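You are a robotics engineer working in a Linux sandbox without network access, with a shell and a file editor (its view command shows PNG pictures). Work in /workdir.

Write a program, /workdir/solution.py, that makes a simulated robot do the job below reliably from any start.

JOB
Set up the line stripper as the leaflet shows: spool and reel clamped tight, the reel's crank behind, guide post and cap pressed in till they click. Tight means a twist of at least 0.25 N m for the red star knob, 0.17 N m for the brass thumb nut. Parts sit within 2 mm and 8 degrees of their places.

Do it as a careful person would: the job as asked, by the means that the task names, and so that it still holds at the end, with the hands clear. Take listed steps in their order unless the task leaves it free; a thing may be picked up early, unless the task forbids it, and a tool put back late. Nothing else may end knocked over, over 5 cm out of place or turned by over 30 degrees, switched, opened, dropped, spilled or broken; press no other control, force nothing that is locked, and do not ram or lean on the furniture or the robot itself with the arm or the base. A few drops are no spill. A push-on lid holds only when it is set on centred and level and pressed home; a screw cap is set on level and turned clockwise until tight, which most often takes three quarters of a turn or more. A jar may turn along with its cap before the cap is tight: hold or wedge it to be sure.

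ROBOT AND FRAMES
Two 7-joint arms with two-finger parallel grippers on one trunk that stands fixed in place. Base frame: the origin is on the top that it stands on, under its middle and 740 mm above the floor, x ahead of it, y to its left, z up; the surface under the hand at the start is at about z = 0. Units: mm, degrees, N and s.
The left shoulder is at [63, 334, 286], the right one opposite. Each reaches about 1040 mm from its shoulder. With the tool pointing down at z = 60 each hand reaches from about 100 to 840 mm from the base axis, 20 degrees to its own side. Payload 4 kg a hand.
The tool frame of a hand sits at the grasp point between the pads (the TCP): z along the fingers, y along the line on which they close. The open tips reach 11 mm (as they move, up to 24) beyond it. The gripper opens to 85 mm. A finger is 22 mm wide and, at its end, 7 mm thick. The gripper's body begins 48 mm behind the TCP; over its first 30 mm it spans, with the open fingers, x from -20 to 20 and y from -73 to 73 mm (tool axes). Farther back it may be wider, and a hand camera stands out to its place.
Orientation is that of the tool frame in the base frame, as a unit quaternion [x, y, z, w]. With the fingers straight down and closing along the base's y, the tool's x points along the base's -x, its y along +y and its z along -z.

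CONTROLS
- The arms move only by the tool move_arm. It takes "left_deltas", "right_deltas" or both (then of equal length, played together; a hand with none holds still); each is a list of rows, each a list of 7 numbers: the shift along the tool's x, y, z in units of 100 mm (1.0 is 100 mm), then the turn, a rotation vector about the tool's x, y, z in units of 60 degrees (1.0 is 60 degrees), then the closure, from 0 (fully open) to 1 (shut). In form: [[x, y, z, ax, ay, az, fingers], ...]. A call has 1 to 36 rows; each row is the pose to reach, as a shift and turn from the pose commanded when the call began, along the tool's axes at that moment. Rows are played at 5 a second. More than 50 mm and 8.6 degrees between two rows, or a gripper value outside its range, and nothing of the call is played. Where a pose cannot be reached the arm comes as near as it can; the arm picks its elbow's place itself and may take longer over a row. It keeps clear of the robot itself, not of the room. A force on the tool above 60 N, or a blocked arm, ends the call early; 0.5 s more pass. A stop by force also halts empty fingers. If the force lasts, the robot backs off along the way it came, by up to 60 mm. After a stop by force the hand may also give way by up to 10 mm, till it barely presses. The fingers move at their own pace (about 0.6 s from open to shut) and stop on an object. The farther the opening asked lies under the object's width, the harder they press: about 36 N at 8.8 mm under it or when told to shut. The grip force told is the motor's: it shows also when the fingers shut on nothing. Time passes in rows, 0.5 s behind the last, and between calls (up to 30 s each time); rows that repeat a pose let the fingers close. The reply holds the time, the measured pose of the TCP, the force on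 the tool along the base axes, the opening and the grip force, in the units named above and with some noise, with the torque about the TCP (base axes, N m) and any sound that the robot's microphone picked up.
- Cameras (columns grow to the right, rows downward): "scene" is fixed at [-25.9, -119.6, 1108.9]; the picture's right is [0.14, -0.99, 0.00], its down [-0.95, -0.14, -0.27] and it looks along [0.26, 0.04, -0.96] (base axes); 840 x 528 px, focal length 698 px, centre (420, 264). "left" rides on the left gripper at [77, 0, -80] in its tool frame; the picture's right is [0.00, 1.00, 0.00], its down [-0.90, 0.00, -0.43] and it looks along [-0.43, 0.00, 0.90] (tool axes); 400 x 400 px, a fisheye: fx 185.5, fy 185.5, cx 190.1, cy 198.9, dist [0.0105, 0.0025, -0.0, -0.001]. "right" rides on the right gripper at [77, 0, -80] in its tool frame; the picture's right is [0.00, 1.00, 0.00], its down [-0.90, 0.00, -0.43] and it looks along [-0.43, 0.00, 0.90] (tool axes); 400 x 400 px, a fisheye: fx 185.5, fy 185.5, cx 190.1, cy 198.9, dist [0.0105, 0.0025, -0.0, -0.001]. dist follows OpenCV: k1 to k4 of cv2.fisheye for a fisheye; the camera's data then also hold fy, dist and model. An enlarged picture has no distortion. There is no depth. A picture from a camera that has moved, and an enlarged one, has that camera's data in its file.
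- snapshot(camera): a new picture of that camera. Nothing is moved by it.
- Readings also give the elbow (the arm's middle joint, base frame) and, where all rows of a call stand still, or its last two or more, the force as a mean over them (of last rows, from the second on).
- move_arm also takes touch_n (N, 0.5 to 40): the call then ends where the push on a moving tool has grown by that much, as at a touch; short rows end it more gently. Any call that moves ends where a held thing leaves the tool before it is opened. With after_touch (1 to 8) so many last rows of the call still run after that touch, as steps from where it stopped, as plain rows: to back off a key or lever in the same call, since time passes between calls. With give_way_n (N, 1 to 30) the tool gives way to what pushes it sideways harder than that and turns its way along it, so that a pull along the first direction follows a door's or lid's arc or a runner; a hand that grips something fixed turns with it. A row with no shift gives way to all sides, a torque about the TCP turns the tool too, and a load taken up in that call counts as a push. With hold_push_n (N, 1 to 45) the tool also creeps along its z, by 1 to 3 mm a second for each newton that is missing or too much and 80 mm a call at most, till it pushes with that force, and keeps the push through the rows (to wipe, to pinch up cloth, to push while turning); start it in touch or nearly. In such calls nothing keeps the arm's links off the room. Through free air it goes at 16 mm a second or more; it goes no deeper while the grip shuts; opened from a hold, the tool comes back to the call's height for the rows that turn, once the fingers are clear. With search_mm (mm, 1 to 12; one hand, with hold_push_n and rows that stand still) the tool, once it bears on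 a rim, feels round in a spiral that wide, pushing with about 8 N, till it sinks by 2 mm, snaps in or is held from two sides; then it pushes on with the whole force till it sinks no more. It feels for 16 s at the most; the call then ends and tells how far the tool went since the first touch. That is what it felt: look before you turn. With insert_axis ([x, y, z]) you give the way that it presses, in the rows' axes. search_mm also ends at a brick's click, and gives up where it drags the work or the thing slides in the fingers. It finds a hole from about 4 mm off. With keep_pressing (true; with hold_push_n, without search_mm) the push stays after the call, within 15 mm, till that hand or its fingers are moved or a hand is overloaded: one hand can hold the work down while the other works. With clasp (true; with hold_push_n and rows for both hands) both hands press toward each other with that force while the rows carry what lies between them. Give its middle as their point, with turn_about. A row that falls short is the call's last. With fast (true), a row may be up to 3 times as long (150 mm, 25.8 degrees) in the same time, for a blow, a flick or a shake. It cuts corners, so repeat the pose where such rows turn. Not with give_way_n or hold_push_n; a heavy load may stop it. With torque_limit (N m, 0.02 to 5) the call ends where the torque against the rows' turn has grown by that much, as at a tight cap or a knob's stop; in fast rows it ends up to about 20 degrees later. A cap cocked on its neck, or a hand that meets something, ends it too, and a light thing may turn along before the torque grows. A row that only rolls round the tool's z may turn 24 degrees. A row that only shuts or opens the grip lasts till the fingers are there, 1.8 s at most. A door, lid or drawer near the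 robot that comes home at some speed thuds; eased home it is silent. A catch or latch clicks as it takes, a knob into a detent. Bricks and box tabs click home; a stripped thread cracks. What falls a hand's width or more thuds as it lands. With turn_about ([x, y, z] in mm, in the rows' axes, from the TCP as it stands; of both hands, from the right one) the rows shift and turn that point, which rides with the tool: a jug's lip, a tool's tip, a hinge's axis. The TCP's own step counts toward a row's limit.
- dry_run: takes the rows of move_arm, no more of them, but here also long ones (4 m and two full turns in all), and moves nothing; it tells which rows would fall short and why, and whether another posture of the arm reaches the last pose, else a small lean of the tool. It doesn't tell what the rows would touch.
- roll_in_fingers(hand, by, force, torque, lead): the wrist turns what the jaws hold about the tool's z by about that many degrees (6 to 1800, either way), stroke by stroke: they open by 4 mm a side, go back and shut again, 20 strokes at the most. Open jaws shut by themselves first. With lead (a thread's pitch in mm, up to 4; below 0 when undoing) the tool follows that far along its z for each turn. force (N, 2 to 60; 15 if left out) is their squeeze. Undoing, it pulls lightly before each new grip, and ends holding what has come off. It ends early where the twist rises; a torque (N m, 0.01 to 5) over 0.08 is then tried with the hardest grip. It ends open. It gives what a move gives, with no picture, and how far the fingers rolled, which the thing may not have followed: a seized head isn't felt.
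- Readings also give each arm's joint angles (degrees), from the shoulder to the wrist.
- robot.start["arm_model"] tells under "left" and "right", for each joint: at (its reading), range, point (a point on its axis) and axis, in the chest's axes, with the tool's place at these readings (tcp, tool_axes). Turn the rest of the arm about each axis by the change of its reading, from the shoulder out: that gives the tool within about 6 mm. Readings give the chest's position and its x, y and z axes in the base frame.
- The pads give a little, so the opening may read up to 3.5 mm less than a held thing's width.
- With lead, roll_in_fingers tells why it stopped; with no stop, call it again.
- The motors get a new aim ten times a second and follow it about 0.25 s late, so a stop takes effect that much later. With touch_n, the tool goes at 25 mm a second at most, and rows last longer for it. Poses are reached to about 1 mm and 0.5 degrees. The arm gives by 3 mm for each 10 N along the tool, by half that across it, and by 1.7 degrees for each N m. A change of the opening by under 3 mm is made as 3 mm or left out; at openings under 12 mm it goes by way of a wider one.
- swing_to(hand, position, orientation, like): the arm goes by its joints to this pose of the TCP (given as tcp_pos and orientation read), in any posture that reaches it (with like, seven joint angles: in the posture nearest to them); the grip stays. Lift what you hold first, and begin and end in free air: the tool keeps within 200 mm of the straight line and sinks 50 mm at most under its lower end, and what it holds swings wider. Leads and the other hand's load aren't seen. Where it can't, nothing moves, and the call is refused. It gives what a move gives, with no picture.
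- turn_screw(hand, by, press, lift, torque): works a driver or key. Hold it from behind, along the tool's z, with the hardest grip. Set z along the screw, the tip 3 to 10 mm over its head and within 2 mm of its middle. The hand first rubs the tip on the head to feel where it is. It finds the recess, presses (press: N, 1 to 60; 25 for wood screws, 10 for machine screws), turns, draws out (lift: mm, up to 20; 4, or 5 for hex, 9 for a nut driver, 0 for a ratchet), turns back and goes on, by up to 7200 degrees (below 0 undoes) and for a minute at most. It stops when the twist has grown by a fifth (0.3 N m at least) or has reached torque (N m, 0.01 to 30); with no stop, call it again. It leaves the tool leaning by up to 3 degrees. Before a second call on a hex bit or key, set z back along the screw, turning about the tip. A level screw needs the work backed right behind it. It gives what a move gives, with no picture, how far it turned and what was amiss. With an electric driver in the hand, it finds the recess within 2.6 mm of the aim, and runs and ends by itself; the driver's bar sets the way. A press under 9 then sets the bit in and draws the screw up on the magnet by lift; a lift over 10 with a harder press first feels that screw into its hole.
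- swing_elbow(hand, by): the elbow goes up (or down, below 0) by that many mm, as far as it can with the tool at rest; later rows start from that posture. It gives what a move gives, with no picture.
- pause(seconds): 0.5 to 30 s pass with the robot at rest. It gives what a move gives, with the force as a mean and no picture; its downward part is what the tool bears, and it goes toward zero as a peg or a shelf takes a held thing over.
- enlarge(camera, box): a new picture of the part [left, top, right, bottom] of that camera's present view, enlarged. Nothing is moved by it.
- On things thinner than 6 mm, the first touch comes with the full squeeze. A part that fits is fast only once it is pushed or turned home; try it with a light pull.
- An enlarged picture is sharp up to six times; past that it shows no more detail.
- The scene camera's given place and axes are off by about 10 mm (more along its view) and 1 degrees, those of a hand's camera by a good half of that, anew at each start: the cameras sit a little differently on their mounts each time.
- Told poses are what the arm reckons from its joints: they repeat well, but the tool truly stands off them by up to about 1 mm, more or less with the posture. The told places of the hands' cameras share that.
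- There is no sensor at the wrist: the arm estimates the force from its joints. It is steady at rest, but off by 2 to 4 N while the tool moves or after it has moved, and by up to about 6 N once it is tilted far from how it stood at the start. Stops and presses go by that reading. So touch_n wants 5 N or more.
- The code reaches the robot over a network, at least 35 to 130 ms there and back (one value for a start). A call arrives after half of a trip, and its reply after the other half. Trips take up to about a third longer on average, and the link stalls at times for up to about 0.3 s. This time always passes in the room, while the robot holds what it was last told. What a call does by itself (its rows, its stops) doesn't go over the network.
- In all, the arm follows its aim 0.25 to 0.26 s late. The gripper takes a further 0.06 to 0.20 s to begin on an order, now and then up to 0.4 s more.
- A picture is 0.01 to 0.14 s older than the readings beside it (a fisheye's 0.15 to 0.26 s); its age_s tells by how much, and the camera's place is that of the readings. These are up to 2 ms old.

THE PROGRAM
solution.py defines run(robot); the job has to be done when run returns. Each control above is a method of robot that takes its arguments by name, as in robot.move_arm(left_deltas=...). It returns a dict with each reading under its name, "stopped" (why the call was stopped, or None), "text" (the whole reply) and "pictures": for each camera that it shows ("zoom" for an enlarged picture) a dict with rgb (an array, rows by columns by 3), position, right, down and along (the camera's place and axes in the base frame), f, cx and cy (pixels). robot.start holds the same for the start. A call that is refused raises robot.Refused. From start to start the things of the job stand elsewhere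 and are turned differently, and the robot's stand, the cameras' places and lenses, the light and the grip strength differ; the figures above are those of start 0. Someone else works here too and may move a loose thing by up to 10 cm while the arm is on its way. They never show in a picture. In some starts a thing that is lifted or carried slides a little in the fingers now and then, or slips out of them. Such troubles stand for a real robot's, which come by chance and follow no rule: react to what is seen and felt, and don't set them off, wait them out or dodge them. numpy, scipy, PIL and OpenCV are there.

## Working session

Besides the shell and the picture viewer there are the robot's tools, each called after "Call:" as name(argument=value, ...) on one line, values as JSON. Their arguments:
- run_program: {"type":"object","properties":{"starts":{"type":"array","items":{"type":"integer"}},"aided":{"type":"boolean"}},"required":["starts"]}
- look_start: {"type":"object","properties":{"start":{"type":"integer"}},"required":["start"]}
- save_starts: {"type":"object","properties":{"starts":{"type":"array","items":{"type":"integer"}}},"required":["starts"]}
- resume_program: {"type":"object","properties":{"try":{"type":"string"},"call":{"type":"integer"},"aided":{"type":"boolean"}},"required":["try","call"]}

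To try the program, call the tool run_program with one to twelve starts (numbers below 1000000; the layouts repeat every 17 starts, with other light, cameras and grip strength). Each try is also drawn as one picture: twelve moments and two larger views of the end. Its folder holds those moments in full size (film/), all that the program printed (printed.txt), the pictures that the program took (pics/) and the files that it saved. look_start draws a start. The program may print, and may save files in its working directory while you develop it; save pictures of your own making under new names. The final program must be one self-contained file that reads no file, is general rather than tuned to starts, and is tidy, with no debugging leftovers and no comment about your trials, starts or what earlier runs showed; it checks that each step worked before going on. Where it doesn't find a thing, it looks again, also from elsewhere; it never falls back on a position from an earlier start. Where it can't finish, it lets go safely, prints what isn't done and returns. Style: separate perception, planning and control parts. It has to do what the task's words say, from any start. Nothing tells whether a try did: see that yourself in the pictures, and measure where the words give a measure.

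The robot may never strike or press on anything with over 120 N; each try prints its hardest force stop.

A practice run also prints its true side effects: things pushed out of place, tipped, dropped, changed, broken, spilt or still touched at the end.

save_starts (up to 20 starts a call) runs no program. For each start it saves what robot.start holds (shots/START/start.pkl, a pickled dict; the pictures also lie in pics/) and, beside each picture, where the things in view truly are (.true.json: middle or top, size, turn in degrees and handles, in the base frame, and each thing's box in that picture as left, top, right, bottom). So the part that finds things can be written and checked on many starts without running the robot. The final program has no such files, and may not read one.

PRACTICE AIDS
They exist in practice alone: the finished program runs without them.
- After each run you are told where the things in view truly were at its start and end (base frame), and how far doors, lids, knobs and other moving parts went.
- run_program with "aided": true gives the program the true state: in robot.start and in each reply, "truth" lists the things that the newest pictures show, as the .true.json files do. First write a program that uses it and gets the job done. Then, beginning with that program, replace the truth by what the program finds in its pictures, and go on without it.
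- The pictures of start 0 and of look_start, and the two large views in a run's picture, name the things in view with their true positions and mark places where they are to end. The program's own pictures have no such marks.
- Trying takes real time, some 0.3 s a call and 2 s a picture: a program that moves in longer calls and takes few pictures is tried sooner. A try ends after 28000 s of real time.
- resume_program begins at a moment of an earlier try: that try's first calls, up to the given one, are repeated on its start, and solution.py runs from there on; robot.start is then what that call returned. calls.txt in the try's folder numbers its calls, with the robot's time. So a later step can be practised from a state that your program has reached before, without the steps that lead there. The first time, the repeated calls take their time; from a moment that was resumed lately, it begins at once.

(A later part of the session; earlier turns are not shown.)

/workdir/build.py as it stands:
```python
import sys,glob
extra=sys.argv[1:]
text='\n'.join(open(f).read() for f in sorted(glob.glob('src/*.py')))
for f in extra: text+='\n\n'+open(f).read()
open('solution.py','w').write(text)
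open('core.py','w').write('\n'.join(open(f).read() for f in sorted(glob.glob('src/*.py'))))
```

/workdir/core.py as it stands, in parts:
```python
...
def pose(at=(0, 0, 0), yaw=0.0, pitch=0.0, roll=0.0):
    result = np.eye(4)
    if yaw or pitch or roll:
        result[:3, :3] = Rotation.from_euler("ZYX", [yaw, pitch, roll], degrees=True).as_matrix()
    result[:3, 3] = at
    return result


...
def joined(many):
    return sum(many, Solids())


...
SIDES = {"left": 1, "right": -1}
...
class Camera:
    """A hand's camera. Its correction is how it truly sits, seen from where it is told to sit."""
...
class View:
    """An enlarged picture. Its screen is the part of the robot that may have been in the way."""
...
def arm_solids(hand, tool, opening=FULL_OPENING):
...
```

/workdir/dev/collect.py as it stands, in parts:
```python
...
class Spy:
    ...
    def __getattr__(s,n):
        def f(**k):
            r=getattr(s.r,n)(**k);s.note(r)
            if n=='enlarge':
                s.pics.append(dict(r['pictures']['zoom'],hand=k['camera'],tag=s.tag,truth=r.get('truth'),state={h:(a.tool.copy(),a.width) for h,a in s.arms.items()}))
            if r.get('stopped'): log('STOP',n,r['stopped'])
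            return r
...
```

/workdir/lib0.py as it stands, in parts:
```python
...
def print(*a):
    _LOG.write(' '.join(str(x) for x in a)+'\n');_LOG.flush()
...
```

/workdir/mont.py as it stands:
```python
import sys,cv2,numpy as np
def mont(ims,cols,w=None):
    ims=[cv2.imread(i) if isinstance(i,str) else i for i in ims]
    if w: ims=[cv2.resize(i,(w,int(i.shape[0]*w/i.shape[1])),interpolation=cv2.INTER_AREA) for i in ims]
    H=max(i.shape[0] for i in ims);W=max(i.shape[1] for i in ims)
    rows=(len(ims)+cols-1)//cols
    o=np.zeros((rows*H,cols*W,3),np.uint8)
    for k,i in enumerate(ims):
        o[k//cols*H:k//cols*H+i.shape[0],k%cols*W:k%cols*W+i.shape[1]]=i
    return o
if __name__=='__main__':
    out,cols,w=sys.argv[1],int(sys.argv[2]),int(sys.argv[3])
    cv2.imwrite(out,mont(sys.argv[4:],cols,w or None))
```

Call:
run_program(starts=[0,4,3], aided=true)

```text
start 0: the program ran to its end; ended at 194 s after 152 calls; force stops 0; side effects: none; picture: runs/014_start0/film.png
truly, at the start (base frame, mm): silver drive plate middle [293.0, 362.0, 15.0], turned 67.0 degrees; cream take-up spool middle [484.0, 352.0, 50.0], turned 150.0 degrees; black clamp disc middle [194.0, 123.0, 14.0], turned -134.0 degrees; brass guide roller middle [486.0, 23.0, 15.0], turned -91.0 degrees; small braid reel middle [347.0, -375.0, 59.0], turned -67.0 degrees; black foot clamp middle [240.0, -390.0, 15.0], turned -67.0 degrees; black foot clamp middle [277.0, -478.0, 15.0], turned -67.0 degrees; red star knob middle [421.0, 203.0, 8.0], turned 5.0 degrees; steel guide post middle [437.0, 68.0, 65.0], turned -93.0 degrees; blue roller cap middle [432.0, -140.0, 8.0], turned -44.0 degrees; brass thumb nut middle [443.0, -234.0, 7.0], turned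 128.0 degrees; brass thumb nut middle [369.0, -486.0, 17.0], turned 43.0 degrees; leaflet middle [594.0, 0.0, 133.0], turned -90.0 degrees; parts board middle [297.0, -418.0, 8.0], turned -67.0 degrees; parts board middle [433.0, -2.0, 15.0], turned -93.0 degrees
truly, at the end (base frame, mm): silver drive plate middle [293.0, 362.0, 15.0], turned 67.0 degrees; cream take-up spool middle [484.0, 352.0, 50.0], turned 150.0 degrees; black clamp disc middle [194.0, 123.0, 14.0], turned -134.0 degrees; brass guide roller middle [486.0, 23.0, 15.0], turned -91.0 degrees; small braid reel middle [347.0, -375.0, 59.0], turned -67.0 degrees; black foot clamp middle [240.0, -390.0, 15.0], turned -67.0 degrees; black foot clamp middle [277.0, -478.0, 15.0], turned -67.0 degrees; red star knob middle [421.0, 203.0, 8.0], turned 5.0 degrees; steel guide post middle [437.0, 68.0, 65.0], turned -93.0 degrees; blue roller cap middle [432.0, -140.0, 8.0], turned -44.0 degrees; brass thumb nut middle [443.0, -234.0, 7.0], turned 128.0 degrees; brass thumb nut middle [369.0, -486.0, 17.0], turned 43.0 degrees; parts board middle [391.0, 398.0, 5.0], turned -84.0 degrees; parts board middle [297.0, -418.0, 8.0], turned -67.0 degrees

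start 4: the program ran to its end; ended at 190 s after 152 calls; force stops 0; side effects: none; picture: runs/014_start4/film.png
truly, at the start (base frame, mm): silver drive plate middle [179.0, -99.0, 11.0], turned 127.0 degrees; cream take-up spool middle [295.0, 153.0, 50.0], turned -22.0 degrees; black clamp disc middle [118.0, 126.0, 15.0], turned -137.0 degrees; brass guide roller middle [180.0, -299.0, 15.0], turned 91.0 degrees; small braid reel middle [527.0, -537.0, 59.0], turned 34.0 degrees; black foot clamp middle [382.0, -511.0, 15.0], turned -88.0 degrees; black foot clamp middle [369.0, -594.0, 15.0], turned -10.0 degrees; red star knob middle [571.0, 92.0, 8.0], turned -62.0 degrees; steel guide post middle [444.0, -34.0, 65.0], turned -90.0 degrees; blue roller cap middle [439.0, -174.0, 18.0], turned -70.0 degrees; brass thumb nut middle [191.0, -683.0, 7.0], turned -13.0 degrees; brass thumb nut middle [306.0, -699.0, 7.0], turned 72.0 degrees; leaflet middle [591.0, -195.0, 133.0], turned -90.0 degrees; parts board middle [426.0, -557.0, 8.0], turned -88.0 degrees; parts board middle [443.0, -104.0, 15.0], turned -90.0 degrees
truly, at the end (base frame, mm): silver drive plate middle [179.0, -99.0, 11.0], turned 127.0 degrees; cream take-up spool middle [295.0, 153.0, 50.0], turned -22.0 degrees; black clamp disc middle [118.0, 126.0, 15.0], turned -137.0 degrees; brass guide roller middle [180.0, -299.0, 15.0], turned 91.0 degrees; small braid reel middle [527.0, -537.0, 59.0], turned 34.0 degrees; black foot clamp middle [382.0, -511.0, 15.0], turned -88.0 degrees; black foot clamp middle [369.0, -594.0, 15.0], turned -10.0 degrees; red star knob middle [571.0, 92.0, 8.0], turned -62.0 degrees; steel guide post middle [444.0, -34.0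, 65.0], turned -90.0 degrees; blue roller cap middle [439.0, -174.0, 18.0], turned -70.0 degrees; brass thumb nut middle [191.0, -683.0, 7.0], turned -13.0 degrees; brass thumb nut middle [306.0, -699.0, 7.0], turned 72.0 degrees; rinse bottle middle [413.0, 490.0, 52.0], turned -90.0 degrees; leaflet middle [591.0, -195.0, 133.0], turned -90.0 degrees; washer tin middle [341.0, 480.0, 21.0], turned -90.0 degrees

start 3: the program ran to its end; ended at 195 s after 153 calls; force stops 0; side effects: none; picture: runs/014_start3/film.png
truly, at the start (base frame, mm): silver drive plate middle [343.0, 205.0, 14.0], turned -77.0 degrees; cream take-up spool middle [460.0, 256.0, 50.0], turned 101.0 degrees; black clamp disc middle [144.0, 73.0, 5.0], turned 148.0 degrees; brass guide roller middle [431.0, 136.0, 10.0], turned 65.0 degrees; small braid reel middle [472.0, -436.0, 59.0], turned -94.0 degrees; black foot clamp middle [369.0, -401.0, 15.0], turned -94.0 degrees; black foot clamp middle [362.0, -497.0, 15.0], turned -94.0 degrees; red star knob middle [277.0, 462.0, 8.0], turned 27.0 degrees; steel guide post middle [412.0, 37.0, 65.0], turned -85.0 degrees; blue roller cap middle [445.0, -167.0, 8.0], turned 130.0 degrees; brass thumb nut middle [337.0, -337.0, 9.0], turned -27.0 degrees; brass thumb nut middle [173.0, -457.0, 7.0], turned 144.0 degrees; leaflet middle [585.0, -75.0, 133.0], turned -89.0 degrees; parts board middle [419.0, -33.0, 15.0], turned -85.0 degrees; parts board middle [360.0, 310.0, 5.0], turned -90.0 degrees
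truly, at the end (base frame, mm): silver drive plate middle [343.0, 205.0, 14.0], turned -77.0 degrees; cream take-up spool middle [460.0, 256.0, 50.0], turned 101.0 degrees; black clamp disc middle [144.0, 73.0, 5.0], turned 148.0 degrees; brass guide roller middle [431.0, 136.0, 10.0], turned 65.0 degrees; small braid reel middle [472.0, -436.0, 59.0], turned -94.0 degrees; black foot clamp middle [369.0, -401.0, 15.0], turned -94.0 degrees; black foot clamp middle [362.0, -497.0, 15.0], turned -94.0 degrees; red star knob middle [277.0, 462.0, 8.0], turned 27.0 degrees; steel guide post middle [412.0, 37.0, 65.0], turned -85.0 degrees; blue roller cap middle [445.0, -167.0, 8.0], turned 130.0 degrees; brass thumb nut middle [337.0, -337.0, 9.0], turned -27.0 degrees; brass thumb nut middle [173.0, -457.0, 7.0], turned 144.0 degrees; parts board middle [360.0, 310.0, 5.0], turned -90.0 degrees; parts board middle [408.0, -452.0, 8.0], turned -94.0 degrees
```

```bash
cd /workdir; grep -h wall runs/014_*/log.txt; grep -h "STOP\|no " runs/014_*/log.txt; sed -n 2,9p runs/014_start4/log.txt | cut -c1-230;  tail -12 runs/014_start4/log.txt | cut -c1-230
cat > dev/data.py <<'EOF'
import pickle,glob,sys,time
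sys.path.insert(0,'/workdir')
from core import *
from mont import mont
np.set_printoptions(precision=2,suppress=True,linewidth=200)
def load(n,pat='runs/01[456]_start%d/shots.pkl'):
    D=pickle.load(open(sorted(glob.glob(pat%n))[-1] if isinstance(n,int) else n+'/shots.pkl','rb'))
    cams={}
    for h in SIDES:
        c=cams[h]=Camera.__new__(Camera);c.hand=h;c.correction=pose();c.balance=np.ones(3)
    V=[]
    for p in D['pics']:
        v=View(p,cams[p['hand']],joined(arm_solids(h,*s) for h,s in p['state'].items()));v.tag=p['tag'];v.pic=p;V.append(v)
    return V,cams,D['truth']
def save(ims,cols,name='a',w=None): cv2.imwrite(f'/workdir/tmp/{name}.png',mont([np.ascontiguousarray(i[:,:,::-1]) for i in ims],cols,w))
EOF
python3 -c "
from dev.data import *
V,c,T=load(4)
W=[v for v in V if v.tag in('cal','survey')]
print(len(W),W[0].focal,W[0].centre)
save([v.rgb for v in W],8,w=200)"
```

```text
wall 00:32:55
wall 00:35:49 174.1929895877838 79
wall 00:32:55
wall 00:35:55 179.8397102355957 80
wall 00:32:55
wall 00:35:50 174.78749442100525 79
no route left [ 394.5 -105.   195.4]
no route left [ 212.3 -196.5  195.4]
cal left 18.4 [400. 200. 330.] err [-0.6  0.5  0.2] [-0.1 -0.1  0.3] elbow [ 5.4 10.6 -0.2] [ 17.    5.7 -11.2  97.    8.8  74.6 -69.9] [  7.7  74.4 -69.1] [0.4 0.1 0.4]
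cal left 21.1 [330. 130. 330.] err [ 0.3 -0.6 -0.4] [0.1 0.  0.1] elbow [-40.2 -27.9  -2.6] [ 26.1 -13.9 -23.3 121.4  19.7  47.9 -50.3] [ 29.9  51.9 -62.5] [ 0.4 -2.1  1.1]
cal left 23.6 [420.  40. 320.] err [0.2 0.7 0. ] [-0.2  0.1 -0.4] elbow [43.5 36.4 -6.7] [ 32.   29.9 -25.   68.7  21.5  94.7 -14.9] [11.1 92.1 -5.9] [-0.1 -1.9 -1.1]
cal left 26.6 [380. 170. 320.] err [ 0.3 -1.6 -1.1] [-0.1 -0.2  0.2] elbow [ 22.4 112.8 -18.2] [-56.3  18.3 -75.1 103.5 -10.4  65.9  82. ] [-29.4  72.8 102.2] [ 0.6 -0.9  0.2]
cal left 29.8 [330.  60. 330.] err [0.2 0.6 0.4] [-0.   0.2  0.1] elbow [113.   77.3 -28.6] [ -5.2  24.2 -73.2  89.6  23.1  83.6  95.8] [  0.   78.8 120. ] [0.  0.  0.2]
cal left 31.5 [420. 130. 320.] err [ 0.6 -0.1  0.2] [ 0.   0.1 -0.1] elbow [102.9 103.  -50.1] [  4.1  42.4 -62.8  66.6  32.2 111.7 112. ] [  5.4 103.  139.2] [-0.1  0.3 -0.1]
cal left 37.0 [350. 305. 420.] err [0.4 0.2 0.1] [-0.1  0.2  0.1] elbow [-1.  -6.8 -0.2] [-25.8  -2.7 -28.2  88.1  -1.4  94.2  -2.4] [-0.  94.2 -4.9] [-0.7 -0.9 -0.3]
cal right 39.3 [ 400. -200.  330.] err [-0.2 -0.4  0.1] [ 0.   0.1 -0.2] elbow [  5.5 -11.8  -0.1] [ 16.8   5.7 -11.6  97.    9.   74.6 -70.4] [-7.7 74.4 69.1] [ 0.9 -0.4 -1.1]
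brass guide roller right 148.0 [ 207.2 -251.8  120.3] err [-0.2  0.4 -0.4] [ 0.  -0.2 -0.3] elbow [ 56.9 -59.5 -10. ] [  9.2  21.  -38.3 135.1  22.1  50.7  -5.1] [ -9.1  46.6 -12.3] [0.9 0.4 0.1]
brass guide roller right 150.7 [ 234.5 -299.   120.3] err [-0.3  0.   0.1] [0.2 0.2 0.3] elbow [  5.3 -49.4  -3.4] [-12.3  19.6 -22.4 132.7   4.9  48.8 -14.4] [ 2.9 48.8  4. ] [0.7 1.2 1.5]
blue roller cap right 152.8 [ 380.5 -174.   148.9] err [ 0.5 -0.8  0.5] [0. 0. 0.] elbow [ 23.  -43.3  -3.8] [  8.8  20.9 -21.9 116.   10.9  45.  -37.2] [-0.  44.1 26. ] [1.5 0.6 0.9]
blue roller cap right 155.1 [ 477.3 -141.9  118.9] err [-0.9 -0.1  0.2] [ 0.  -0.1 -0.2] elbow [ 41.5 -73.4 -15.9] [ 12.7  48.4 -27.2  77.7  22.   79.5  -3.2] [ -4.5  76.1 -11. ] [1.  0.6 1.2]
silver drive plate right 159.2 [ 176.5 -101.1  169.1] err [ 0.1 -0.1  0.9] [ 0.1 -0.1 -0. ] elbow [ 77.2 -44.  -12.1] [ 26.9  24.  -38.6 115.6   6.9  63.8 -29.3] [ 6.2 63.8 12.7] [1.3 1.3 2. ]
silver drive plate right 164.7 [160.7 -92.3 137.9] err [-0.2  0.2  0. ] [-0.  -0.1  0. ] elbow [108.7 -34.7 -18.9] [ 16.7  20.3 -61.8 132.4  27.9  41.1  61.4] [  0.   36.2 -93. ] [-0.1  1.4  0.7]
stripper right 167.0 [241.2 -56.5 261. ] err [-0.1 -0.1 -0.4] [-0.1 -0.1  0. ] elbow [ 97.6 -49.  -15.9] [ -1.1  17.7 -71.9 107.8  18.2  67.6  82.9] [   0.    64.7 -103.5] [1.8 0.6 0.4]
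stripper right 169.1 [ 409.7 -117.8  257.9] err [-0.7  0.3  0.9] [ 0.1  0.3 -0.1] elbow [  94.5 -145.1  -63.1] [-13.8  42.7 -66.2  82.7  19.7  86.1 109.1] [  13.1   84.3 -141.7] [0.4 0.8 1.8]
steel guide post right 170.8 [415.9 -23.8 214.2] err [ 0.4  0.3 -0. ] [ 0.1 -0.2  0.1] elbow [115.5 -98.8 -44.5] [  7.1  38.7 -58.   88.4  34.1  72.1  89.8] [   0.    63.7 -119.3] [0.3 1.1 2.6]
steel guide post right 179.8 [429.1 -59.9 214.2] err [-0.2 -0.2 -0. ] [ 0.2 -0.  -0. ] elbow [-11.6  14.8  -0.4] [  44.2   24.9   11.7   92.6   -5.3   62.9 -151.2] [  0.   62.8 156.2] [ 1.3  1.  -0.9]
steel guide post right 184.1 [ 350. -305.  420.] err [ 0.4  0.4 -1.2] [ 0.1 -0.3 -0.2] elbow [  3.  -10.2  -0.3] [16.9 -3.2 11.5 88.6  0.5 94.8 -5.1] [-0.  94.2  4.9] [1.  1.2 1.2]
wall 00:35:50 174.78749442100525 79
44 327.2 [378.65 342.75]
```

View /workdir/tmp/a.png

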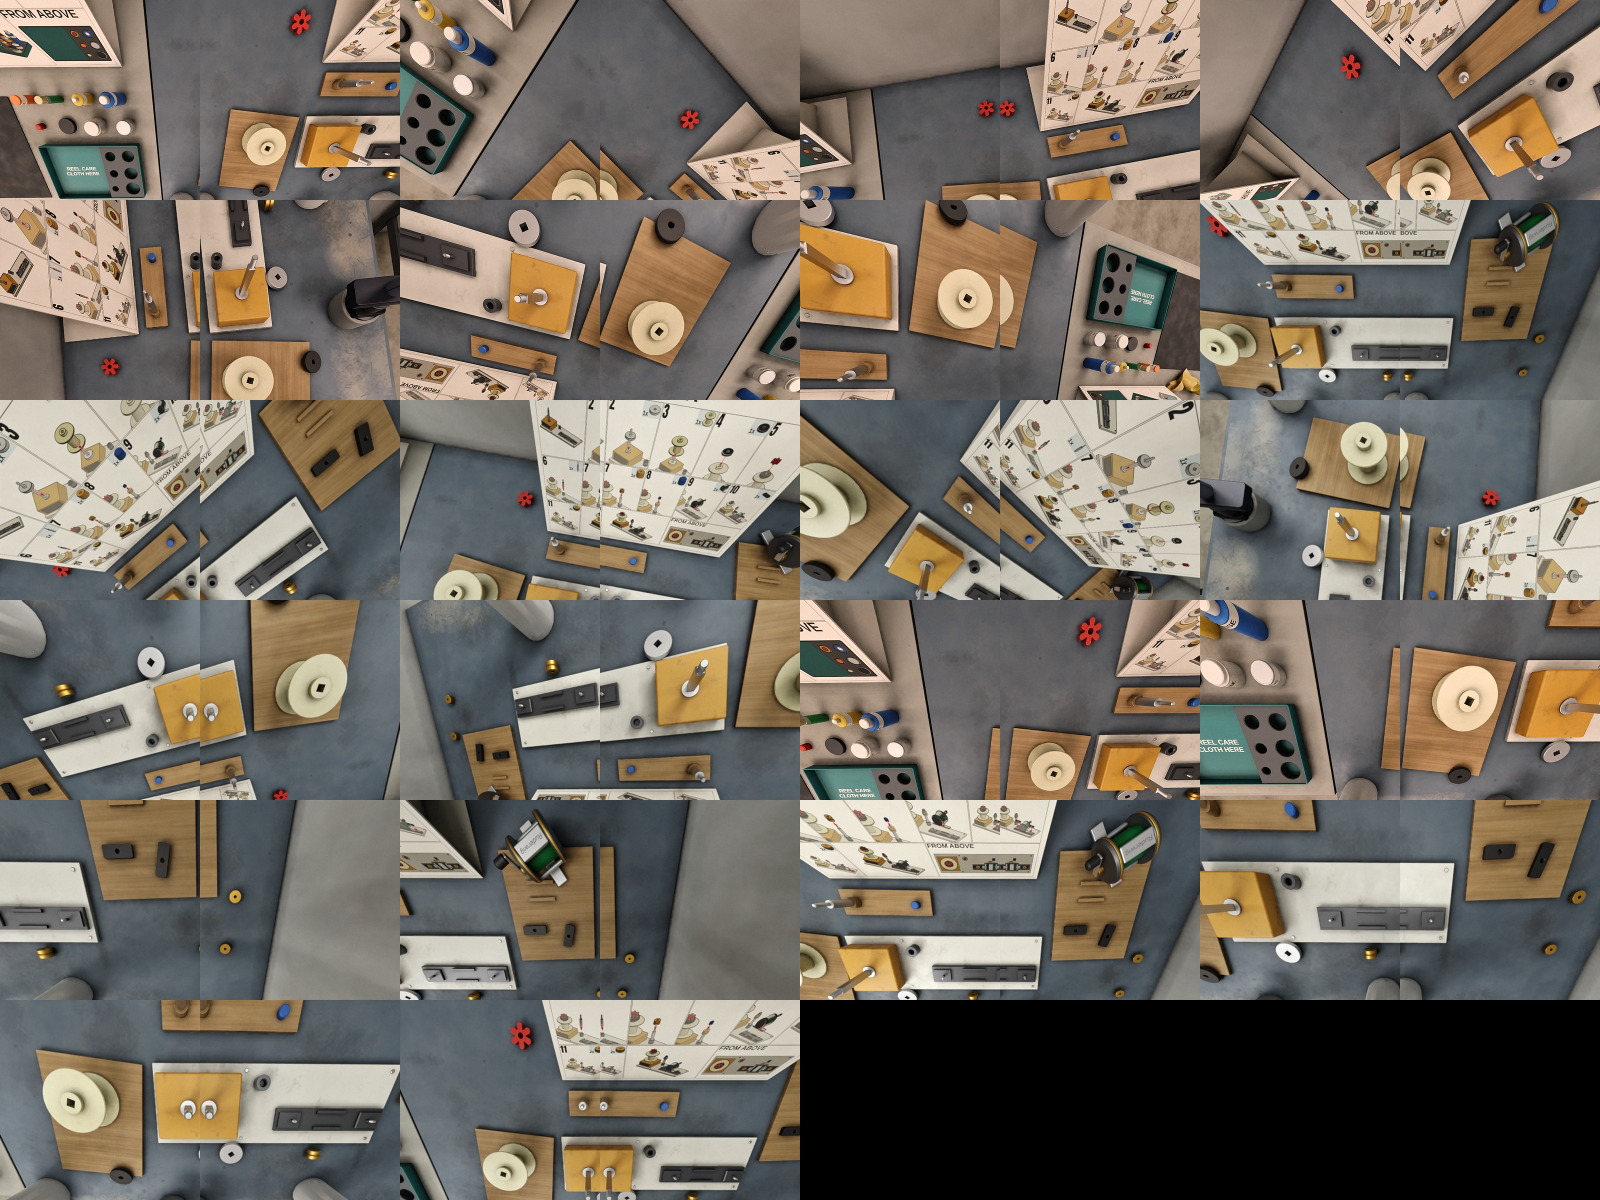

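```bash
cd /workdir && sed -i "s/tag=s.tag,truth=r.get('truth'),/tag=s.tag,truth=r.get('truth'),elbow=s.arms[k['camera']].elbow,joints=s.last[k['camera']+'_joint angles'],/" dev/collect.py && python3 build.py dev/collect.py
```

```text
(no output)
```

Call:
run_program(starts=[1,2,5,6,7,8,9,10,11,12,13,15], aided=true)

```text
start 1: the program ran to its end; ended at 197 s after 154 calls; force stops 0; side effects: none; picture: runs/015_start1/film.png
truly, at the start (base frame, mm): silver drive plate middle [170.0, 388.0, 5.0], turned -46.0 degrees; cream take-up spool middle [455.0, 438.0, 50.0], turned -2.0 degrees; black clamp disc middle [78.0, 506.0, 5.0], turned 41.0 degrees; brass guide roller middle [440.0, 234.0, 10.0], turned 68.0 degrees; small braid reel middle [453.0, -232.0, 59.0], turned -58.0 degrees; black foot clamp middle [350.0, -263.0, 15.0], turned -58.0 degrees; black foot clamp middle [413.0, -339.0, 15.0], turned 125.0 degrees; red star knob middle [303.0, 419.0, 18.0], turned 167.0 degrees; steel guide post middle [415.0, 145.0, 65.0], turned -91.0 degrees; blue roller cap middle [408.0, 4.0, 18.0], turned -71.0 degrees; brass thumb nut middle [184.0, 96.0, 7.0], turned -94.0 degrees; brass thumb nut middle [162.0, -291.0, 7.0], turned -96.0 degrees; leaflet middle [594.0, 100.0, 133.0], turned -90.0 degrees; parts board middle [413.0, 75.0, 15.0], turned -91.0 degrees; parts board middle [377.0, 507.0, 5.0], turned -98.0 degrees; parts board middle [410.0, -282.0, 8.0], turned -58.0 degrees
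truly, at the end (base frame, mm): silver drive plate middle [170.0, 388.0, 5.0], turned -46.0 degrees; cream take-up spool middle [455.0, 438.0, 50.0], turned -2.0 degrees; black clamp disc middle [78.0, 506.0, 5.0], turned 41.0 degrees; brass guide roller middle [440.0, 234.0, 10.0], turned 68.0 degrees; small braid reel middle [453.0, -232.0, 59.0], turned -58.0 degrees; black foot clamp middle [350.0, -263.0, 15.0], turned -58.0 degrees; black foot clamp middle [413.0, -339.0, 15.0], turned 125.0 degrees; red star knob middle [303.0, 419.0, 18.0], turned 167.0 degrees; steel guide post middle [415.0, 145.0, 65.0], turned -91.0 degrees; blue roller cap middle [408.0, 4.0, 18.0], turned -71.0 degrees; brass thumb nut middle [184.0, 96.0, 7.0], turned -94.0 degrees; brass thumb nut middle [162.0, -291.0, 7.0], turned -96.0 degrees; parts board middle [410.0, -282.0, 8.0], turned -58.0 degrees

start 2: the program ran to its end; ended at 168 s after 151 calls; force stops 0; side effects: none; picture: runs/015_start2/film.png
truly, at the start (base frame, mm): silver drive plate middle [232.0, 308.0, 15.0], turned -18.0 degrees; cream take-up spool middle [412.0, 307.0, 48.0], turned -13.0 degrees; black clamp disc middle [292.0, 468.0, 15.0], turned -21.0 degrees; brass guide roller middle [418.0, -214.0, 10.0], turned 42.0 degrees; small braid reel middle [568.0, -356.0, 59.0], turned 123.0 degrees; black foot clamp middle [429.0, -317.0, 15.0], turned -91.0 degrees; black foot clamp middle [428.0, -413.0, 15.0], turned -91.0 degrees; red star knob middle [457.0, 471.0, 10.0], turned 47.0 degrees; steel guide post middle [435.0, 70.0, 65.0], turned -90.0 degrees; blue roller cap middle [406.0, -160.0, 8.0], turned -58.0 degrees; brass thumb nut middle [320.0, -245.0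, 7.0], turned -13.0 degrees; brass thumb nut middle [313.0, -93.0, 19.0], turned -124.0 degrees; leaflet middle [588.0, -22.0, 133.0], turned -93.0 degrees; parts board middle [435.0, 0.0, 15.0], turned -90.0 degrees; parts board middle [470.0, -366.0, 8.0], turned -91.0 degrees
truly, at the end (base frame, mm): silver drive plate middle [232.0, 308.0, 15.0], turned -18.0 degrees; cream take-up spool middle [412.0, 307.0, 48.0], turned -13.0 degrees; black clamp disc middle [292.0, 468.0, 15.0], turned -21.0 degrees; brass guide roller middle [418.0, -214.0, 10.0], turned 42.0 degrees; small braid reel middle [568.0, -356.0, 59.0], turned 123.0 degrees; black foot clamp middle [429.0, -317.0, 15.0], turned -91.0 degrees; black foot clamp middle [428.0, -413.0, 15.0], turned -91.0 degrees; red star knob middle [457.0, 471.0, 10.0], turned 47.0 degrees; steel guide post middle [435.0, 70.0, 65.0], turned -90.0 degrees; blue roller cap middle [406.0, -160.0, 8.0], turned -58.0 degrees; brass thumb nut middle [320.0, -245.0, 7.0], turned -13.0 degrees; brass thumb nut middle [313.0, -93.0, 19.0], turned -124.0 degrees; parts board middle [331.0, 404.0, 5.0], turned -74.0 degrees; parts board middle [470.0, -366.0, 8.0], turned -91.0 degrees

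start 5: the program ran to its end; ended at 193 s after 154 calls; force stops 0; side effects: none; picture: runs/015_start5/film.png
truly, at the start (base frame, mm): silver drive plate middle [290.0, 364.0, 15.0], turned -168.0 degrees; cream take-up spool middle [446.0, 398.0, 50.0], turned -99.0 degrees; black clamp disc middle [357.0, 539.0, 15.0], turned -156.0 degrees; brass guide roller middle [182.0, 150.0, 15.0], turned 90.0 degrees; small braid reel middle [398.0, -265.0, 59.0], turned -69.0 degrees; black foot clamp middle [290.0, -277.0, 15.0], turned -69.0 degrees; black foot clamp middle [324.0, -366.0, 15.0], turned -69.0 degrees; red star knob middle [113.0, 459.0, 8.0], turned -110.0 degrees; steel guide post middle [430.0, 184.0, 65.0], turned -87.0 degrees; blue roller cap middle [454.0, -26.0, 8.0], turned -131.0 degrees; brass thumb nut middle [222.0, 33.0, 19.0], turned -87.0 degrees; brass thumb nut middle [310.0, -79.0, 19.0], turned -156.0 degrees; leaflet middle [590.0, 78.0, 133.0], turned -88.0 degrees; parts board middle [434.0, 114.0, 15.0], turned -87.0 degrees; parts board middle [347.0, -306.0, 8.0], turned -69.0 degrees
truly, at the end (base frame, mm): silver drive plate middle [290.0, 364.0, 15.0], turned -168.0 degrees; cream take-up spool middle [446.0, 398.0, 50.0], turned -99.0 degrees; black clamp disc middle [357.0, 539.0, 15.0], turned -156.0 degrees; brass guide roller middle [182.0, 150.0, 15.0], turned 90.0 degrees; small braid reel middle [398.0, -265.0, 59.0], turned -69.0 degrees; black foot clamp middle [290.0, -277.0, 15.0], turned -69.0 degrees; black foot clamp middle [324.0, -366.0, 15.0], turned -69.0 degrees; red star knob middle [113.0, 459.0, 8.0], turned -110.0 degrees; steel guide post middle [430.0,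 184.0, 65.0], turned -87.0 degrees; blue roller cap middle [454.0, -26.0, 8.0], turned -131.0 degrees; brass thumb nut middle [222.0, 33.0, 19.0], turned -87.0 degrees; brass thumb nut middle [310.0, -79.0, 19.0], turned -156.0 degrees; parts board middle [347.0, -306.0, 8.0], turned -69.0 degrees

start 6: the program ran to its end; ended at 186 s after 153 calls; force stops 0; side effects: none; picture: runs/015_start6/film.png
truly, at the start (base frame, mm): silver drive plate middle [65.0, 119.0, 5.0], turned 83.0 degrees; cream take-up spool middle [374.0, 477.0, 50.0], turned -154.0 degrees; black clamp disc middle [312.0, 627.0, 15.0], turned -66.0 degrees; brass guide roller middle [256.0, 146.0, 22.0], turned 11.0 degrees; small braid reel middle [427.0, -220.0, 59.0], turned -83.0 degrees; black foot clamp middle [326.0, -230.0, 15.0], turned 143.0 degrees; black foot clamp middle [346.0, -312.0, 15.0], turned 103.0 degrees; red star knob middle [138.0, 512.0, 8.0], turned 87.0 degrees; steel guide post middle [385.0, 232.0, 65.0], turned -90.0 degrees; blue roller cap middle [388.0, 62.0, 18.0], turned 101.0 degrees; brass thumb nut middle [373.0, -17.0, 7.0], turned -43.0 degrees; brass thumb nut middle [275.0, -93.0, 7.0], turned 104.0 degrees; leaflet middle [538.0, 148.0, 133.0], turned -93.0 degrees; parts board middle [384.0, 162.0, 15.0], turned -90.0 degrees; parts board middle [368.0, -247.0, 8.0], turned -83.0 degrees
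truly, at the end (base frame, mm): silver drive plate middle [65.0, 119.0, 5.0], turned 83.0 degrees; cream take-up spool middle [374.0, 477.0, 50.0], turned -154.0 degrees; black clamp disc middle [312.0, 627.0, 15.0], turned -66.0 degrees; brass guide roller middle [256.0, 146.0, 22.0], turned 11.0 degrees; small braid reel middle [427.0, -220.0, 59.0], turned -83.0 degrees; black foot clamp middle [326.0, -230.0, 15.0], turned 143.0 degrees; black foot clamp middle [346.0, -312.0, 15.0], turned 103.0 degrees; red star knob middle [138.0, 512.0, 8.0], turned 87.0 degrees; steel guide post middle [385.0, 232.0, 65.0], turned -90.0 degrees; blue roller cap middle [388.0, 62.0, 18.0], turned 101.0 degrees; brass thumb nut middle [373.0, -17.0, 7.0], turned -43.0 degrees; brass thumb nut middle [275.0, -93.0, 7.0], turned 104.0 degrees; leaflet middle [538.0, 148.0, 133.0], turned -93.0 degrees; parts board middle [368.0, -247.0, 8.0], turned -83.0 degrees; parts board middle [384.0, 162.0, 15.0], turned -90.0 degrees

start 7: the program ran to its end; ended at 186 s after 152 calls; force stops 0; side effects: none; picture: runs/015_start7/film.png
truly, at the start (base frame, mm): silver drive plate middle [376.0, 39.0, 14.0], turned -83.0 degrees; cream take-up spool middle [442.0, 207.0, 50.0], turned -27.0 degrees; black clamp disc middle [513.0, 313.0, 15.0], turned 121.0 degrees; brass guide roller middle [106.0, -162.0, 10.0], turned -177.0 degrees; small braid reel middle [330.0, -526.0, 59.0], turned -115.0 degrees; black foot clamp middle [247.0, -456.0, 15.0], turned -115.0 degrees; black foot clamp middle [206.0, -543.0, 15.0], turned -115.0 degrees; red star knob middle [62.0, 103.0, 8.0], turned 171.0 degrees; steel guide post middle [455.0, -93.0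, 65.0], turned -92.0 degrees; blue roller cap middle [431.0, -250.0, 18.0], turned -172.0 degrees; brass thumb nut middle [141.0, -558.0, 17.0], turned -108.0 degrees; brass thumb nut middle [182.0, -495.0, 17.0], turned -130.0 degrees; parts board middle [265.0, -517.0, 8.0], turned -115.0 degrees; leaflet middle [598.0, -97.0, 133.0], turned -90.0 degrees; parts board middle [453.0, -162.0, 15.0], turned -92.0 degrees
truly, at the end (base frame, mm): silver drive plate middle [376.0, 39.0, 14.0], turned -83.0 degrees; cream take-up spool middle [442.0, 207.0, 50.0], turned -27.0 degrees; black clamp disc middle [513.0, 313.0, 15.0], turned 121.0 degrees; brass guide roller middle [106.0, -162.0, 10.0], turned -177.0 degrees; small braid reel middle [330.0, -526.0, 59.0], turned -115.0 degrees; black foot clamp middle [247.0, -456.0, 15.0], turned -115.0 degrees; black foot clamp middle [206.0, -543.0, 15.0], turned -115.0 degrees; red star knob middle [62.0, 103.0, 8.0], turned 171.0 degrees; steel guide post middle [455.0, -93.0, 65.0], turned -92.0 degrees; blue roller cap middle [431.0, -250.0, 18.0], turned -172.0 degrees; brass thumb nut middle [141.0, -558.0, 17.0], turned -108.0 degrees; brass thumb nut middle [182.0, -495.0, 17.0], turned -130.0 degrees; parts board middle [423.0, 288.0, 5.0], turned -119.0 degrees

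start 8: the program ran to its end; ended at 170 s after 151 calls; force stops 0; side effects: none; picture: runs/015_start8/film.png
truly, at the start (base frame, mm): silver drive plate middle [342.0, -70.0, 17.0], turned -172.0 degrees; cream take-up spool middle [417.0, 223.0, 40.0], turned 81.0 degrees; black clamp disc middle [160.0, 56.0, 5.0], turned -153.0 degrees; brass guide roller middle [507.0, 355.0, 20.0], turned 107.0 degrees; small braid reel middle [362.0, -406.0, 59.0], turned -107.0 degrees; black foot clamp middle [265.0, -341.0, 15.0], turned -88.0 degrees; black foot clamp middle [241.0, -439.0, 15.0], turned -107.0 degrees; red star knob middle [361.0, 483.0, 13.0], turned 50.0 degrees; steel guide post middle [435.0, 70.0, 65.0], turned -90.0 degrees; blue roller cap middle [424.0, -195.0, 8.0], turned 85.0 degrees; brass thumb nut middle [283.0, -477.0, 17.0], turned 11.0 degrees; brass thumb nut middle [220.0, -240.0, 11.0], turned -68.0 degrees; leaflet middle [594.0, 0.0, 133.0], turned -90.0 degrees; parts board middle [435.0, 0.0, 15.0], turned -90.0 degrees
truly, at the end (base frame, mm): silver drive plate middle [342.0, -70.0, 17.0], turned -172.0 degrees; cream take-up spool middle [417.0, 223.0, 40.0], turned 81.0 degrees; black clamp disc middle [160.0, 56.0, 5.0], turned -153.0 degrees; brass guide roller middle [507.0, 355.0, 20.0], turned 107.0 degrees; small braid reel middle [362.0, -406.0, 59.0], turned -107.0 degrees; black foot clamp middle [265.0, -341.0, 15.0], turned -88.0 degrees; black foot clamp middle [241.0, -439.0, 15.0], turned -107.0 degrees; red star knob middle [361.0, 483.0, 13.0], turned 50.0 degrees; steel guide post middle [435.0, 70.0, 65.0], turned -90.0 degrees; blue roller cap middle [424.0, -195.0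, 8.0], turned 85.0 degrees; brass thumb nut middle [283.0, -477.0, 17.0], turned 11.0 degrees; brass thumb nut middle [220.0, -240.0, 11.0], turned -68.0 degrees; parts board middle [386.0, 375.0, 5.0], turned -78.0 degrees; parts board middle [296.0, -406.0, 8.0], turned -107.0 degrees

start 9: the program ran to its end; ended at 205 s after 155 calls; force stops 0; side effects: none; picture: runs/015_start9/film.png
truly, at the start (base frame, mm): silver drive plate middle [35.0, 154.0, 5.0], turned -140.0 degrees; cream take-up spool middle [505.0, 296.0, 50.0], turned -108.0 degrees; black clamp disc middle [300.0, 303.0, 15.0], turned -108.0 degrees; brass guide roller middle [450.0, -334.0, 10.0], turned 170.0 degrees; small braid reel middle [497.0, -448.0, 59.0], turned -87.0 degrees; black foot clamp middle [343.0, -447.0, 15.0], turned -82.0 degrees; black foot clamp middle [351.0, -524.0, 15.0], turned -16.0 degrees; red star knob middle [424.0, 105.0, 8.0], turned 21.0 degrees; steel guide post middle [432.0, -107.0, 65.0], turned -93.0 degrees; blue roller cap middle [421.0, -247.0, 18.0], turned -73.0 degrees; brass thumb nut middle [175.0, -433.0, 7.0], turned 139.0 degrees; brass thumb nut middle [430.0, -580.0, 17.0], turned 153.0 degrees; leaflet middle [586.0, -117.0, 133.0], turned -88.0 degrees; parts board middle [391.0, -488.0, 8.0], turned -82.0 degrees; parts board middle [428.0, -177.0, 15.0], turned -93.0 degrees
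truly, at the end (base frame, mm): silver drive plate middle [35.0, 154.0, 5.0], turned -140.0 degrees; cream take-up spool middle [505.0, 296.0, 50.0], turned -108.0 degrees; black clamp disc middle [300.0, 303.0, 15.0], turned -108.0 degrees; brass guide roller middle [450.0, -334.0, 10.0], turned 170.0 degrees; small braid reel middle [497.0, -448.0, 59.0], turned -87.0 degrees; black foot clamp middle [343.0, -447.0, 15.0], turned -82.0 degrees; black foot clamp middle [351.0, -524.0, 15.0], turned -16.0 degrees; red star knob middle [424.0, 105.0, 8.0], turned 21.0 degrees; steel guide post middle [432.0, -107.0, 65.0], turned -93.0 degrees; blue roller cap middle [421.0, -247.0, 18.0], turned -73.0 degrees; brass thumb nut middle [175.0, -433.0, 7.0], turned 139.0 degrees; brass thumb nut middle [430.0, -580.0, 17.0], turned 153.0 degrees; parts board middle [430.0, 267.0, 5.0], turned -86.0 degrees; parts board middle [428.0, -177.0, 15.0], turned -93.0 degrees; leaflet middle [586.0, -117.0, 133.0], turned -88.0 degrees

start 10: the program ran to its end; ended at 183 s after 153 calls; force stops 0; side effects: none; picture: runs/015_start10/film.png
truly, at the start (base frame, mm): silver drive plate middle [386.0, 283.0, 12.0], turned 36.0 degrees; cream take-up spool middle [408.0, 403.0, 50.0], turned 9.0 degrees; black clamp disc middle [263.0, 534.0, 15.0], turned -147.0 degrees; brass guide roller middle [578.0, 367.0, 10.0], turned 39.0 degrees; small braid reel middle [459.0, -263.0, 59.0], turned -86.0 degrees; black foot clamp middle [353.0, -241.0, 15.0], turned -86.0 degrees; black foot clamp middle [347.0, -345.0, 15.0], turned -85.0 degrees; red star knob middle [106.0, 506.0, 8.0], turned -163.0 degrees; steel guide post middle [417.0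, 172.0, 65.0], turned -86.0 degrees; blue roller cap middle [442.0, -70.0, 8.0], turned -151.0 degrees; brass thumb nut middle [187.0, -214.0, 7.0], turned 89.0 degrees; brass thumb nut middle [407.0, -129.0, 7.0], turned 156.0 degrees; leaflet middle [587.0, 94.0, 133.0], turned -88.0 degrees; parts board middle [398.0, -287.0, 8.0], turned -86.0 degrees; parts board middle [422.0, 102.0, 15.0], turned -86.0 degrees
truly, at the end (base frame, mm): silver drive plate middle [386.0, 283.0, 12.0], turned 36.0 degrees; cream take-up spool middle [408.0, 403.0, 50.0], turned 9.0 degrees; black clamp disc middle [263.0, 534.0, 15.0], turned -147.0 degrees; brass guide roller middle [578.0, 367.0, 10.0], turned 39.0 degrees; small braid reel middle [459.0, -263.0, 59.0], turned -86.0 degrees; black foot clamp middle [353.0, -241.0, 15.0], turned -86.0 degrees; black foot clamp middle [347.0, -345.0, 15.0], turned -85.0 degrees; red star knob middle [106.0, 506.0, 8.0], turned -163.0 degrees; steel guide post middle [417.0, 172.0, 65.0], turned -86.0 degrees; blue roller cap middle [442.0, -70.0, 8.0], turned -151.0 degrees; brass thumb nut middle [187.0, -214.0, 7.0], turned 89.0 degrees; brass thumb nut middle [407.0, -129.0, 7.0], turned 156.0 degrees; parts board middle [398.0, -287.0, 8.0], turned -86.0 degrees; parts board middle [360.0, 460.0, 5.0], turned -90.0 degrees

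start 11: the program ran to its end; ended at 197 s after 154 calls; force stops 0; side effects: none; picture: runs/015_start11/film.png
truly, at the start (base frame, mm): silver drive plate middle [423.0, 284.0, 5.0], turned -161.0 degrees; cream take-up spool middle [440.0, 476.0, 50.0], turned 30.0 degrees; black clamp disc middle [111.0, 491.0, 5.0], turned -110.0 degrees; brass guide roller middle [160.0, 43.0, 10.0], turned -94.0 degrees; small braid reel middle [539.0, -258.0, 59.0], turned -93.0 degrees; black foot clamp middle [436.0, -225.0, 15.0], turned -93.0 degrees; black foot clamp middle [431.0, -320.0, 15.0], turned -93.0 degrees; red star knob middle [193.0, 601.0, 8.0], turned -117.0 degrees; steel guide post middle [421.0, 191.0, 65.0], turned -91.0 degrees; blue roller cap middle [397.0, -34.0, 8.0], turned 116.0 degrees; brass thumb nut middle [323.0, 117.0, 19.0], turned 38.0 degrees; brass thumb nut middle [378.0, -216.0, 17.0], turned 111.0 degrees; leaflet middle [575.0, 105.0, 133.0], turned -90.0 degrees; parts board middle [420.0, 121.0, 15.0], turned -91.0 degrees; parts board middle [475.0, -275.0, 8.0], turned -93.0 degrees; parts board middle [391.0, 487.0, 5.0], turned -112.0 degrees
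truly, at the end (base frame, mm): silver drive plate middle [423.0, 284.0, 5.0], turned -161.0 degrees; cream take-up spool middle [440.0, 476.0, 50.0], turned 30.0 degrees; black clamp disc middle [111.0, 491.0, 5.0], turned -110.0 degrees; brass guide roller middle [160.0, 43.0, 10.0], turned -94.0 degrees; small braid reel middle [539.0, -258.0, 59.0], turned -93.0 degrees; black foot clamp middle [436.0, -225.0, 15.0], turned -93.0 degrees; black foot clamp middle [431.0, -320.0, 15.0], turned -93.0 degrees; red star knob middle [193.0, 601.0, 8.0], turned -117.0 degrees; steel guide post middle [421.0, 191.0, 65.0], turned -91.0 degrees; blue roller cap middle [397.0, -34.0, 8.0], turned 116.0 degrees; brass thumb nut middle [323.0, 117.0, 19.0], turned 38.0 degrees; brass thumb nut middle [378.0, -216.0, 17.0], turned 111.0 degrees; parts board middle [475.0, -275.0, 8.0], turned -93.0 degrees; leaflet middle [575.0, 105.0, 133.0], turned -90.0 degrees

start 12: the program ran to its end; ended at 172 s after 145 calls; force stops 0; side effects: none; picture: runs/015_start12/film.png
truly, at the start (base frame, mm): silver drive plate middle [289.0, -160.0, 17.0], turned -13.0 degrees; cream take-up spool middle [507.0, 120.0, 50.0], turned 178.0 degrees; black clamp disc middle [328.0, 255.0, 15.0], turned 77.0 degrees; brass guide roller middle [335.0, -266.0, 22.0], turned 34.0 degrees; small braid reel middle [306.0, -559.0, 59.0], turned -61.0 degrees; black foot clamp middle [200.0, -584.0, 15.0], turned -61.0 degrees; black foot clamp middle [246.0, -669.0, 15.0], turned -61.0 degrees; red star knob middle [146.0, 18.0, 8.0], turned -72.0 degrees; steel guide post middle [428.0, -152.0, 65.0], turned -93.0 degrees; blue roller cap middle [427.0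, -362.0, 8.0], turned -32.0 degrees; brass thumb nut middle [188.0, -397.0, 7.0], turned 171.0 degrees; brass thumb nut middle [382.0, -385.0, 7.0], turned -61.0 degrees; leaflet middle [591.0, -300.0, 133.0], turned -92.0 degrees; parts board middle [424.0, -222.0, 15.0], turned -93.0 degrees; parts board middle [410.0, 157.0, 5.0], turned -96.0 degrees; parts board middle [260.0, -606.0, 8.0], turned -61.0 degrees
truly, at the end (base frame, mm): silver drive plate middle [289.0, -160.0, 17.0], turned -13.0 degrees; cream take-up spool middle [507.0, 120.0, 50.0], turned 178.0 degrees; black clamp disc middle [328.0, 255.0, 15.0], turned 77.0 degrees; brass guide roller middle [335.0, -266.0, 22.0], turned 34.0 degrees; small braid reel middle [306.0, -559.0, 59.0], turned -61.0 degrees; black foot clamp middle [200.0, -584.0, 15.0], turned -61.0 degrees; black foot clamp middle [246.0, -669.0, 15.0], turned -61.0 degrees; red star knob middle [146.0, 18.0, 8.0], turned -72.0 degrees; steel guide post middle [428.0, -152.0, 65.0], turned -93.0 degrees; blue roller cap middle [427.0, -362.0, 8.0], turned -32.0 degrees; brass thumb nut middle [188.0, -397.0, 7.0], turned 171.0 degrees; brass thumb nut middle [382.0, -385.0, 7.0], turned -61.0 degrees; leaflet middle [591.0, -300.0, 133.0], turned -92.0 degrees; rinse bottle middle [413.0, 490.0, 52.0], turned -90.0 degrees; parts board middle [424.0, -222.0, 15.0], turned -93.0 degrees; washer tin middle [341.0, 480.0, 21.0], turned -90.0 degrees

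start 13: the program ran to its end; ended at 202 s after 154 calls; force stops 0; side effects: none; picture: runs/015_start13/film.png
truly, at the start (base frame, mm): silver drive plate middle [323.0, 351.0, 5.0], turned -158.0 degrees; cream take-up spool middle [417.0, 152.0, 50.0], turned 12.0 degrees; black clamp disc middle [18.0, 141.0, 5.0], turned -75.0 degrees; brass guide roller middle [203.0, -76.0, 22.0], turned -160.0 degrees; small braid reel middle [270.0, -550.0, 59.0], turned -112.0 degrees; black foot clamp middle [183.0, -485.0, 15.0], turned -112.0 degrees; black foot clamp middle [147.0, -574.0, 15.0], turned -112.0 degrees; red star knob middle [260.0, 252.0, 18.0], turned 125.0 degrees; steel guide post middle [381.0, -79.0, 65.0], turned -88.0 degrees; blue roller cap middle [374.0, -310.0, 8.0], turned -157.0 degrees; brass thumb nut middle [465.0, -408.0, 7.0], turned 140.0 degrees; brass thumb nut middle [359.0, -357.0, 7.0], turned -129.0 degrees; leaflet middle [542.0, -146.0, 133.0], turned -92.0 degrees; parts board middle [384.0, -149.0, 15.0], turned -88.0 degrees; parts board middle [204.0, -545.0, 8.0], turned -112.0 degrees
truly, at the end (base frame, mm): silver drive plate middle [323.0, 351.0, 5.0], turned -158.0 degrees; cream take-up spool middle [417.0, 152.0, 50.0], turned 12.0 degrees; black clamp disc middle [18.0, 141.0, 5.0], turned -75.0 degrees; brass guide roller middle [203.0, -76.0, 22.0], turned -160.0 degrees; small braid reel middle [270.0, -550.0, 59.0], turned -112.0 degrees; black foot clamp middle [183.0, -485.0, 15.0], turned -112.0 degrees; black foot clamp middle [147.0, -574.0, 15.0], turned -112.0 degrees; red star knob middle [260.0, 252.0, 18.0], turned 125.0 degrees; steel guide post middle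 [381.0, -79.0, 65.0], turned -88.0 degrees; blue roller cap middle [374.0, -310.0, 8.0], turned -157.0 degrees; brass thumb nut middle [465.0, -408.0, 7.0], turned 140.0 degrees; brass thumb nut middle [359.0, -357.0, 7.0], turned -129.0 degrees; leaflet middle [542.0, -146.0, 133.0], turned -92.0 degrees; parts board middle [340.0, 203.0, 5.0], turned -94.0 degrees; rinse bottle middle [363.0, 540.0, 52.0], turned -90.0 degrees; parts board middle [384.0, -149.0, 15.0], turned -88.0 degrees

start 15: the program ran to its end; ended at 197 s after 153 calls; force stops 0; side effects: none; picture: runs/015_start15/film.png
truly, at the start (base frame, mm): silver drive plate middle [189.0, -87.0, 13.0], turned -152.0 degrees; cream take-up spool middle [452.0, 364.0, 50.0], turned 110.0 degrees; black clamp disc middle [99.0, 84.0, 5.0], turned -94.0 degrees; brass guide roller middle [405.0, -55.0, 16.0], turned 175.0 degrees; small braid reel middle [369.0, -478.0, 59.0], turned 126.0 degrees; black foot clamp middle [248.0, -468.0, 15.0], turned -83.0 degrees; black foot clamp middle [260.0, -563.0, 15.0], turned -83.0 degrees; red star knob middle [279.0, 358.0, 18.0], turned -82.0 degrees; steel guide post middle [443.0, -13.0, 65.0], turned -87.0 degrees; blue roller cap middle [446.0, -154.0, 18.0], turned -66.0 degrees; brass thumb nut middle [192.0, -232.0, 7.0], turned -155.0 degrees; brass thumb nut middle [302.0, -173.0, 19.0], turned 99.0 degrees; leaflet middle [599.0, -101.0, 133.0], turned -91.0 degrees; parts board middle [446.0, -83.0, 15.0], turned -87.0 degrees; parts board middle [296.0, -510.0, 8.0], turned -83.0 degrees
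truly, at the end (base frame, mm): silver drive plate middle [189.0, -87.0, 13.0], turned -152.0 degrees; cream take-up spool middle [452.0, 364.0, 50.0], turned 110.0 degrees; black clamp disc middle [99.0, 84.0, 5.0], turned -94.0 degrees; brass guide roller middle [405.0, -55.0, 16.0], turned 175.0 degrees; small braid reel middle [369.0, -478.0, 59.0], turned 126.0 degrees; black foot clamp middle [248.0, -468.0, 15.0], turned -83.0 degrees; black foot clamp middle [260.0, -563.0, 15.0], turned -83.0 degrees; red star knob middle [279.0, 358.0, 18.0], turned -82.0 degrees; steel guide post middle [443.0, -13.0, 65.0], turned -87.0 degrees; blue roller cap middle [446.0, -154.0, 18.0], turned -66.0 degrees; brass thumb nut middle [192.0, -232.0, 7.0], turned -155.0 degrees; brass thumb nut middle [302.0, -173.0, 19.0], turned 99.0 degrees; parts board middle [368.0, 304.0, 5.0], turned -74.0 degrees
```

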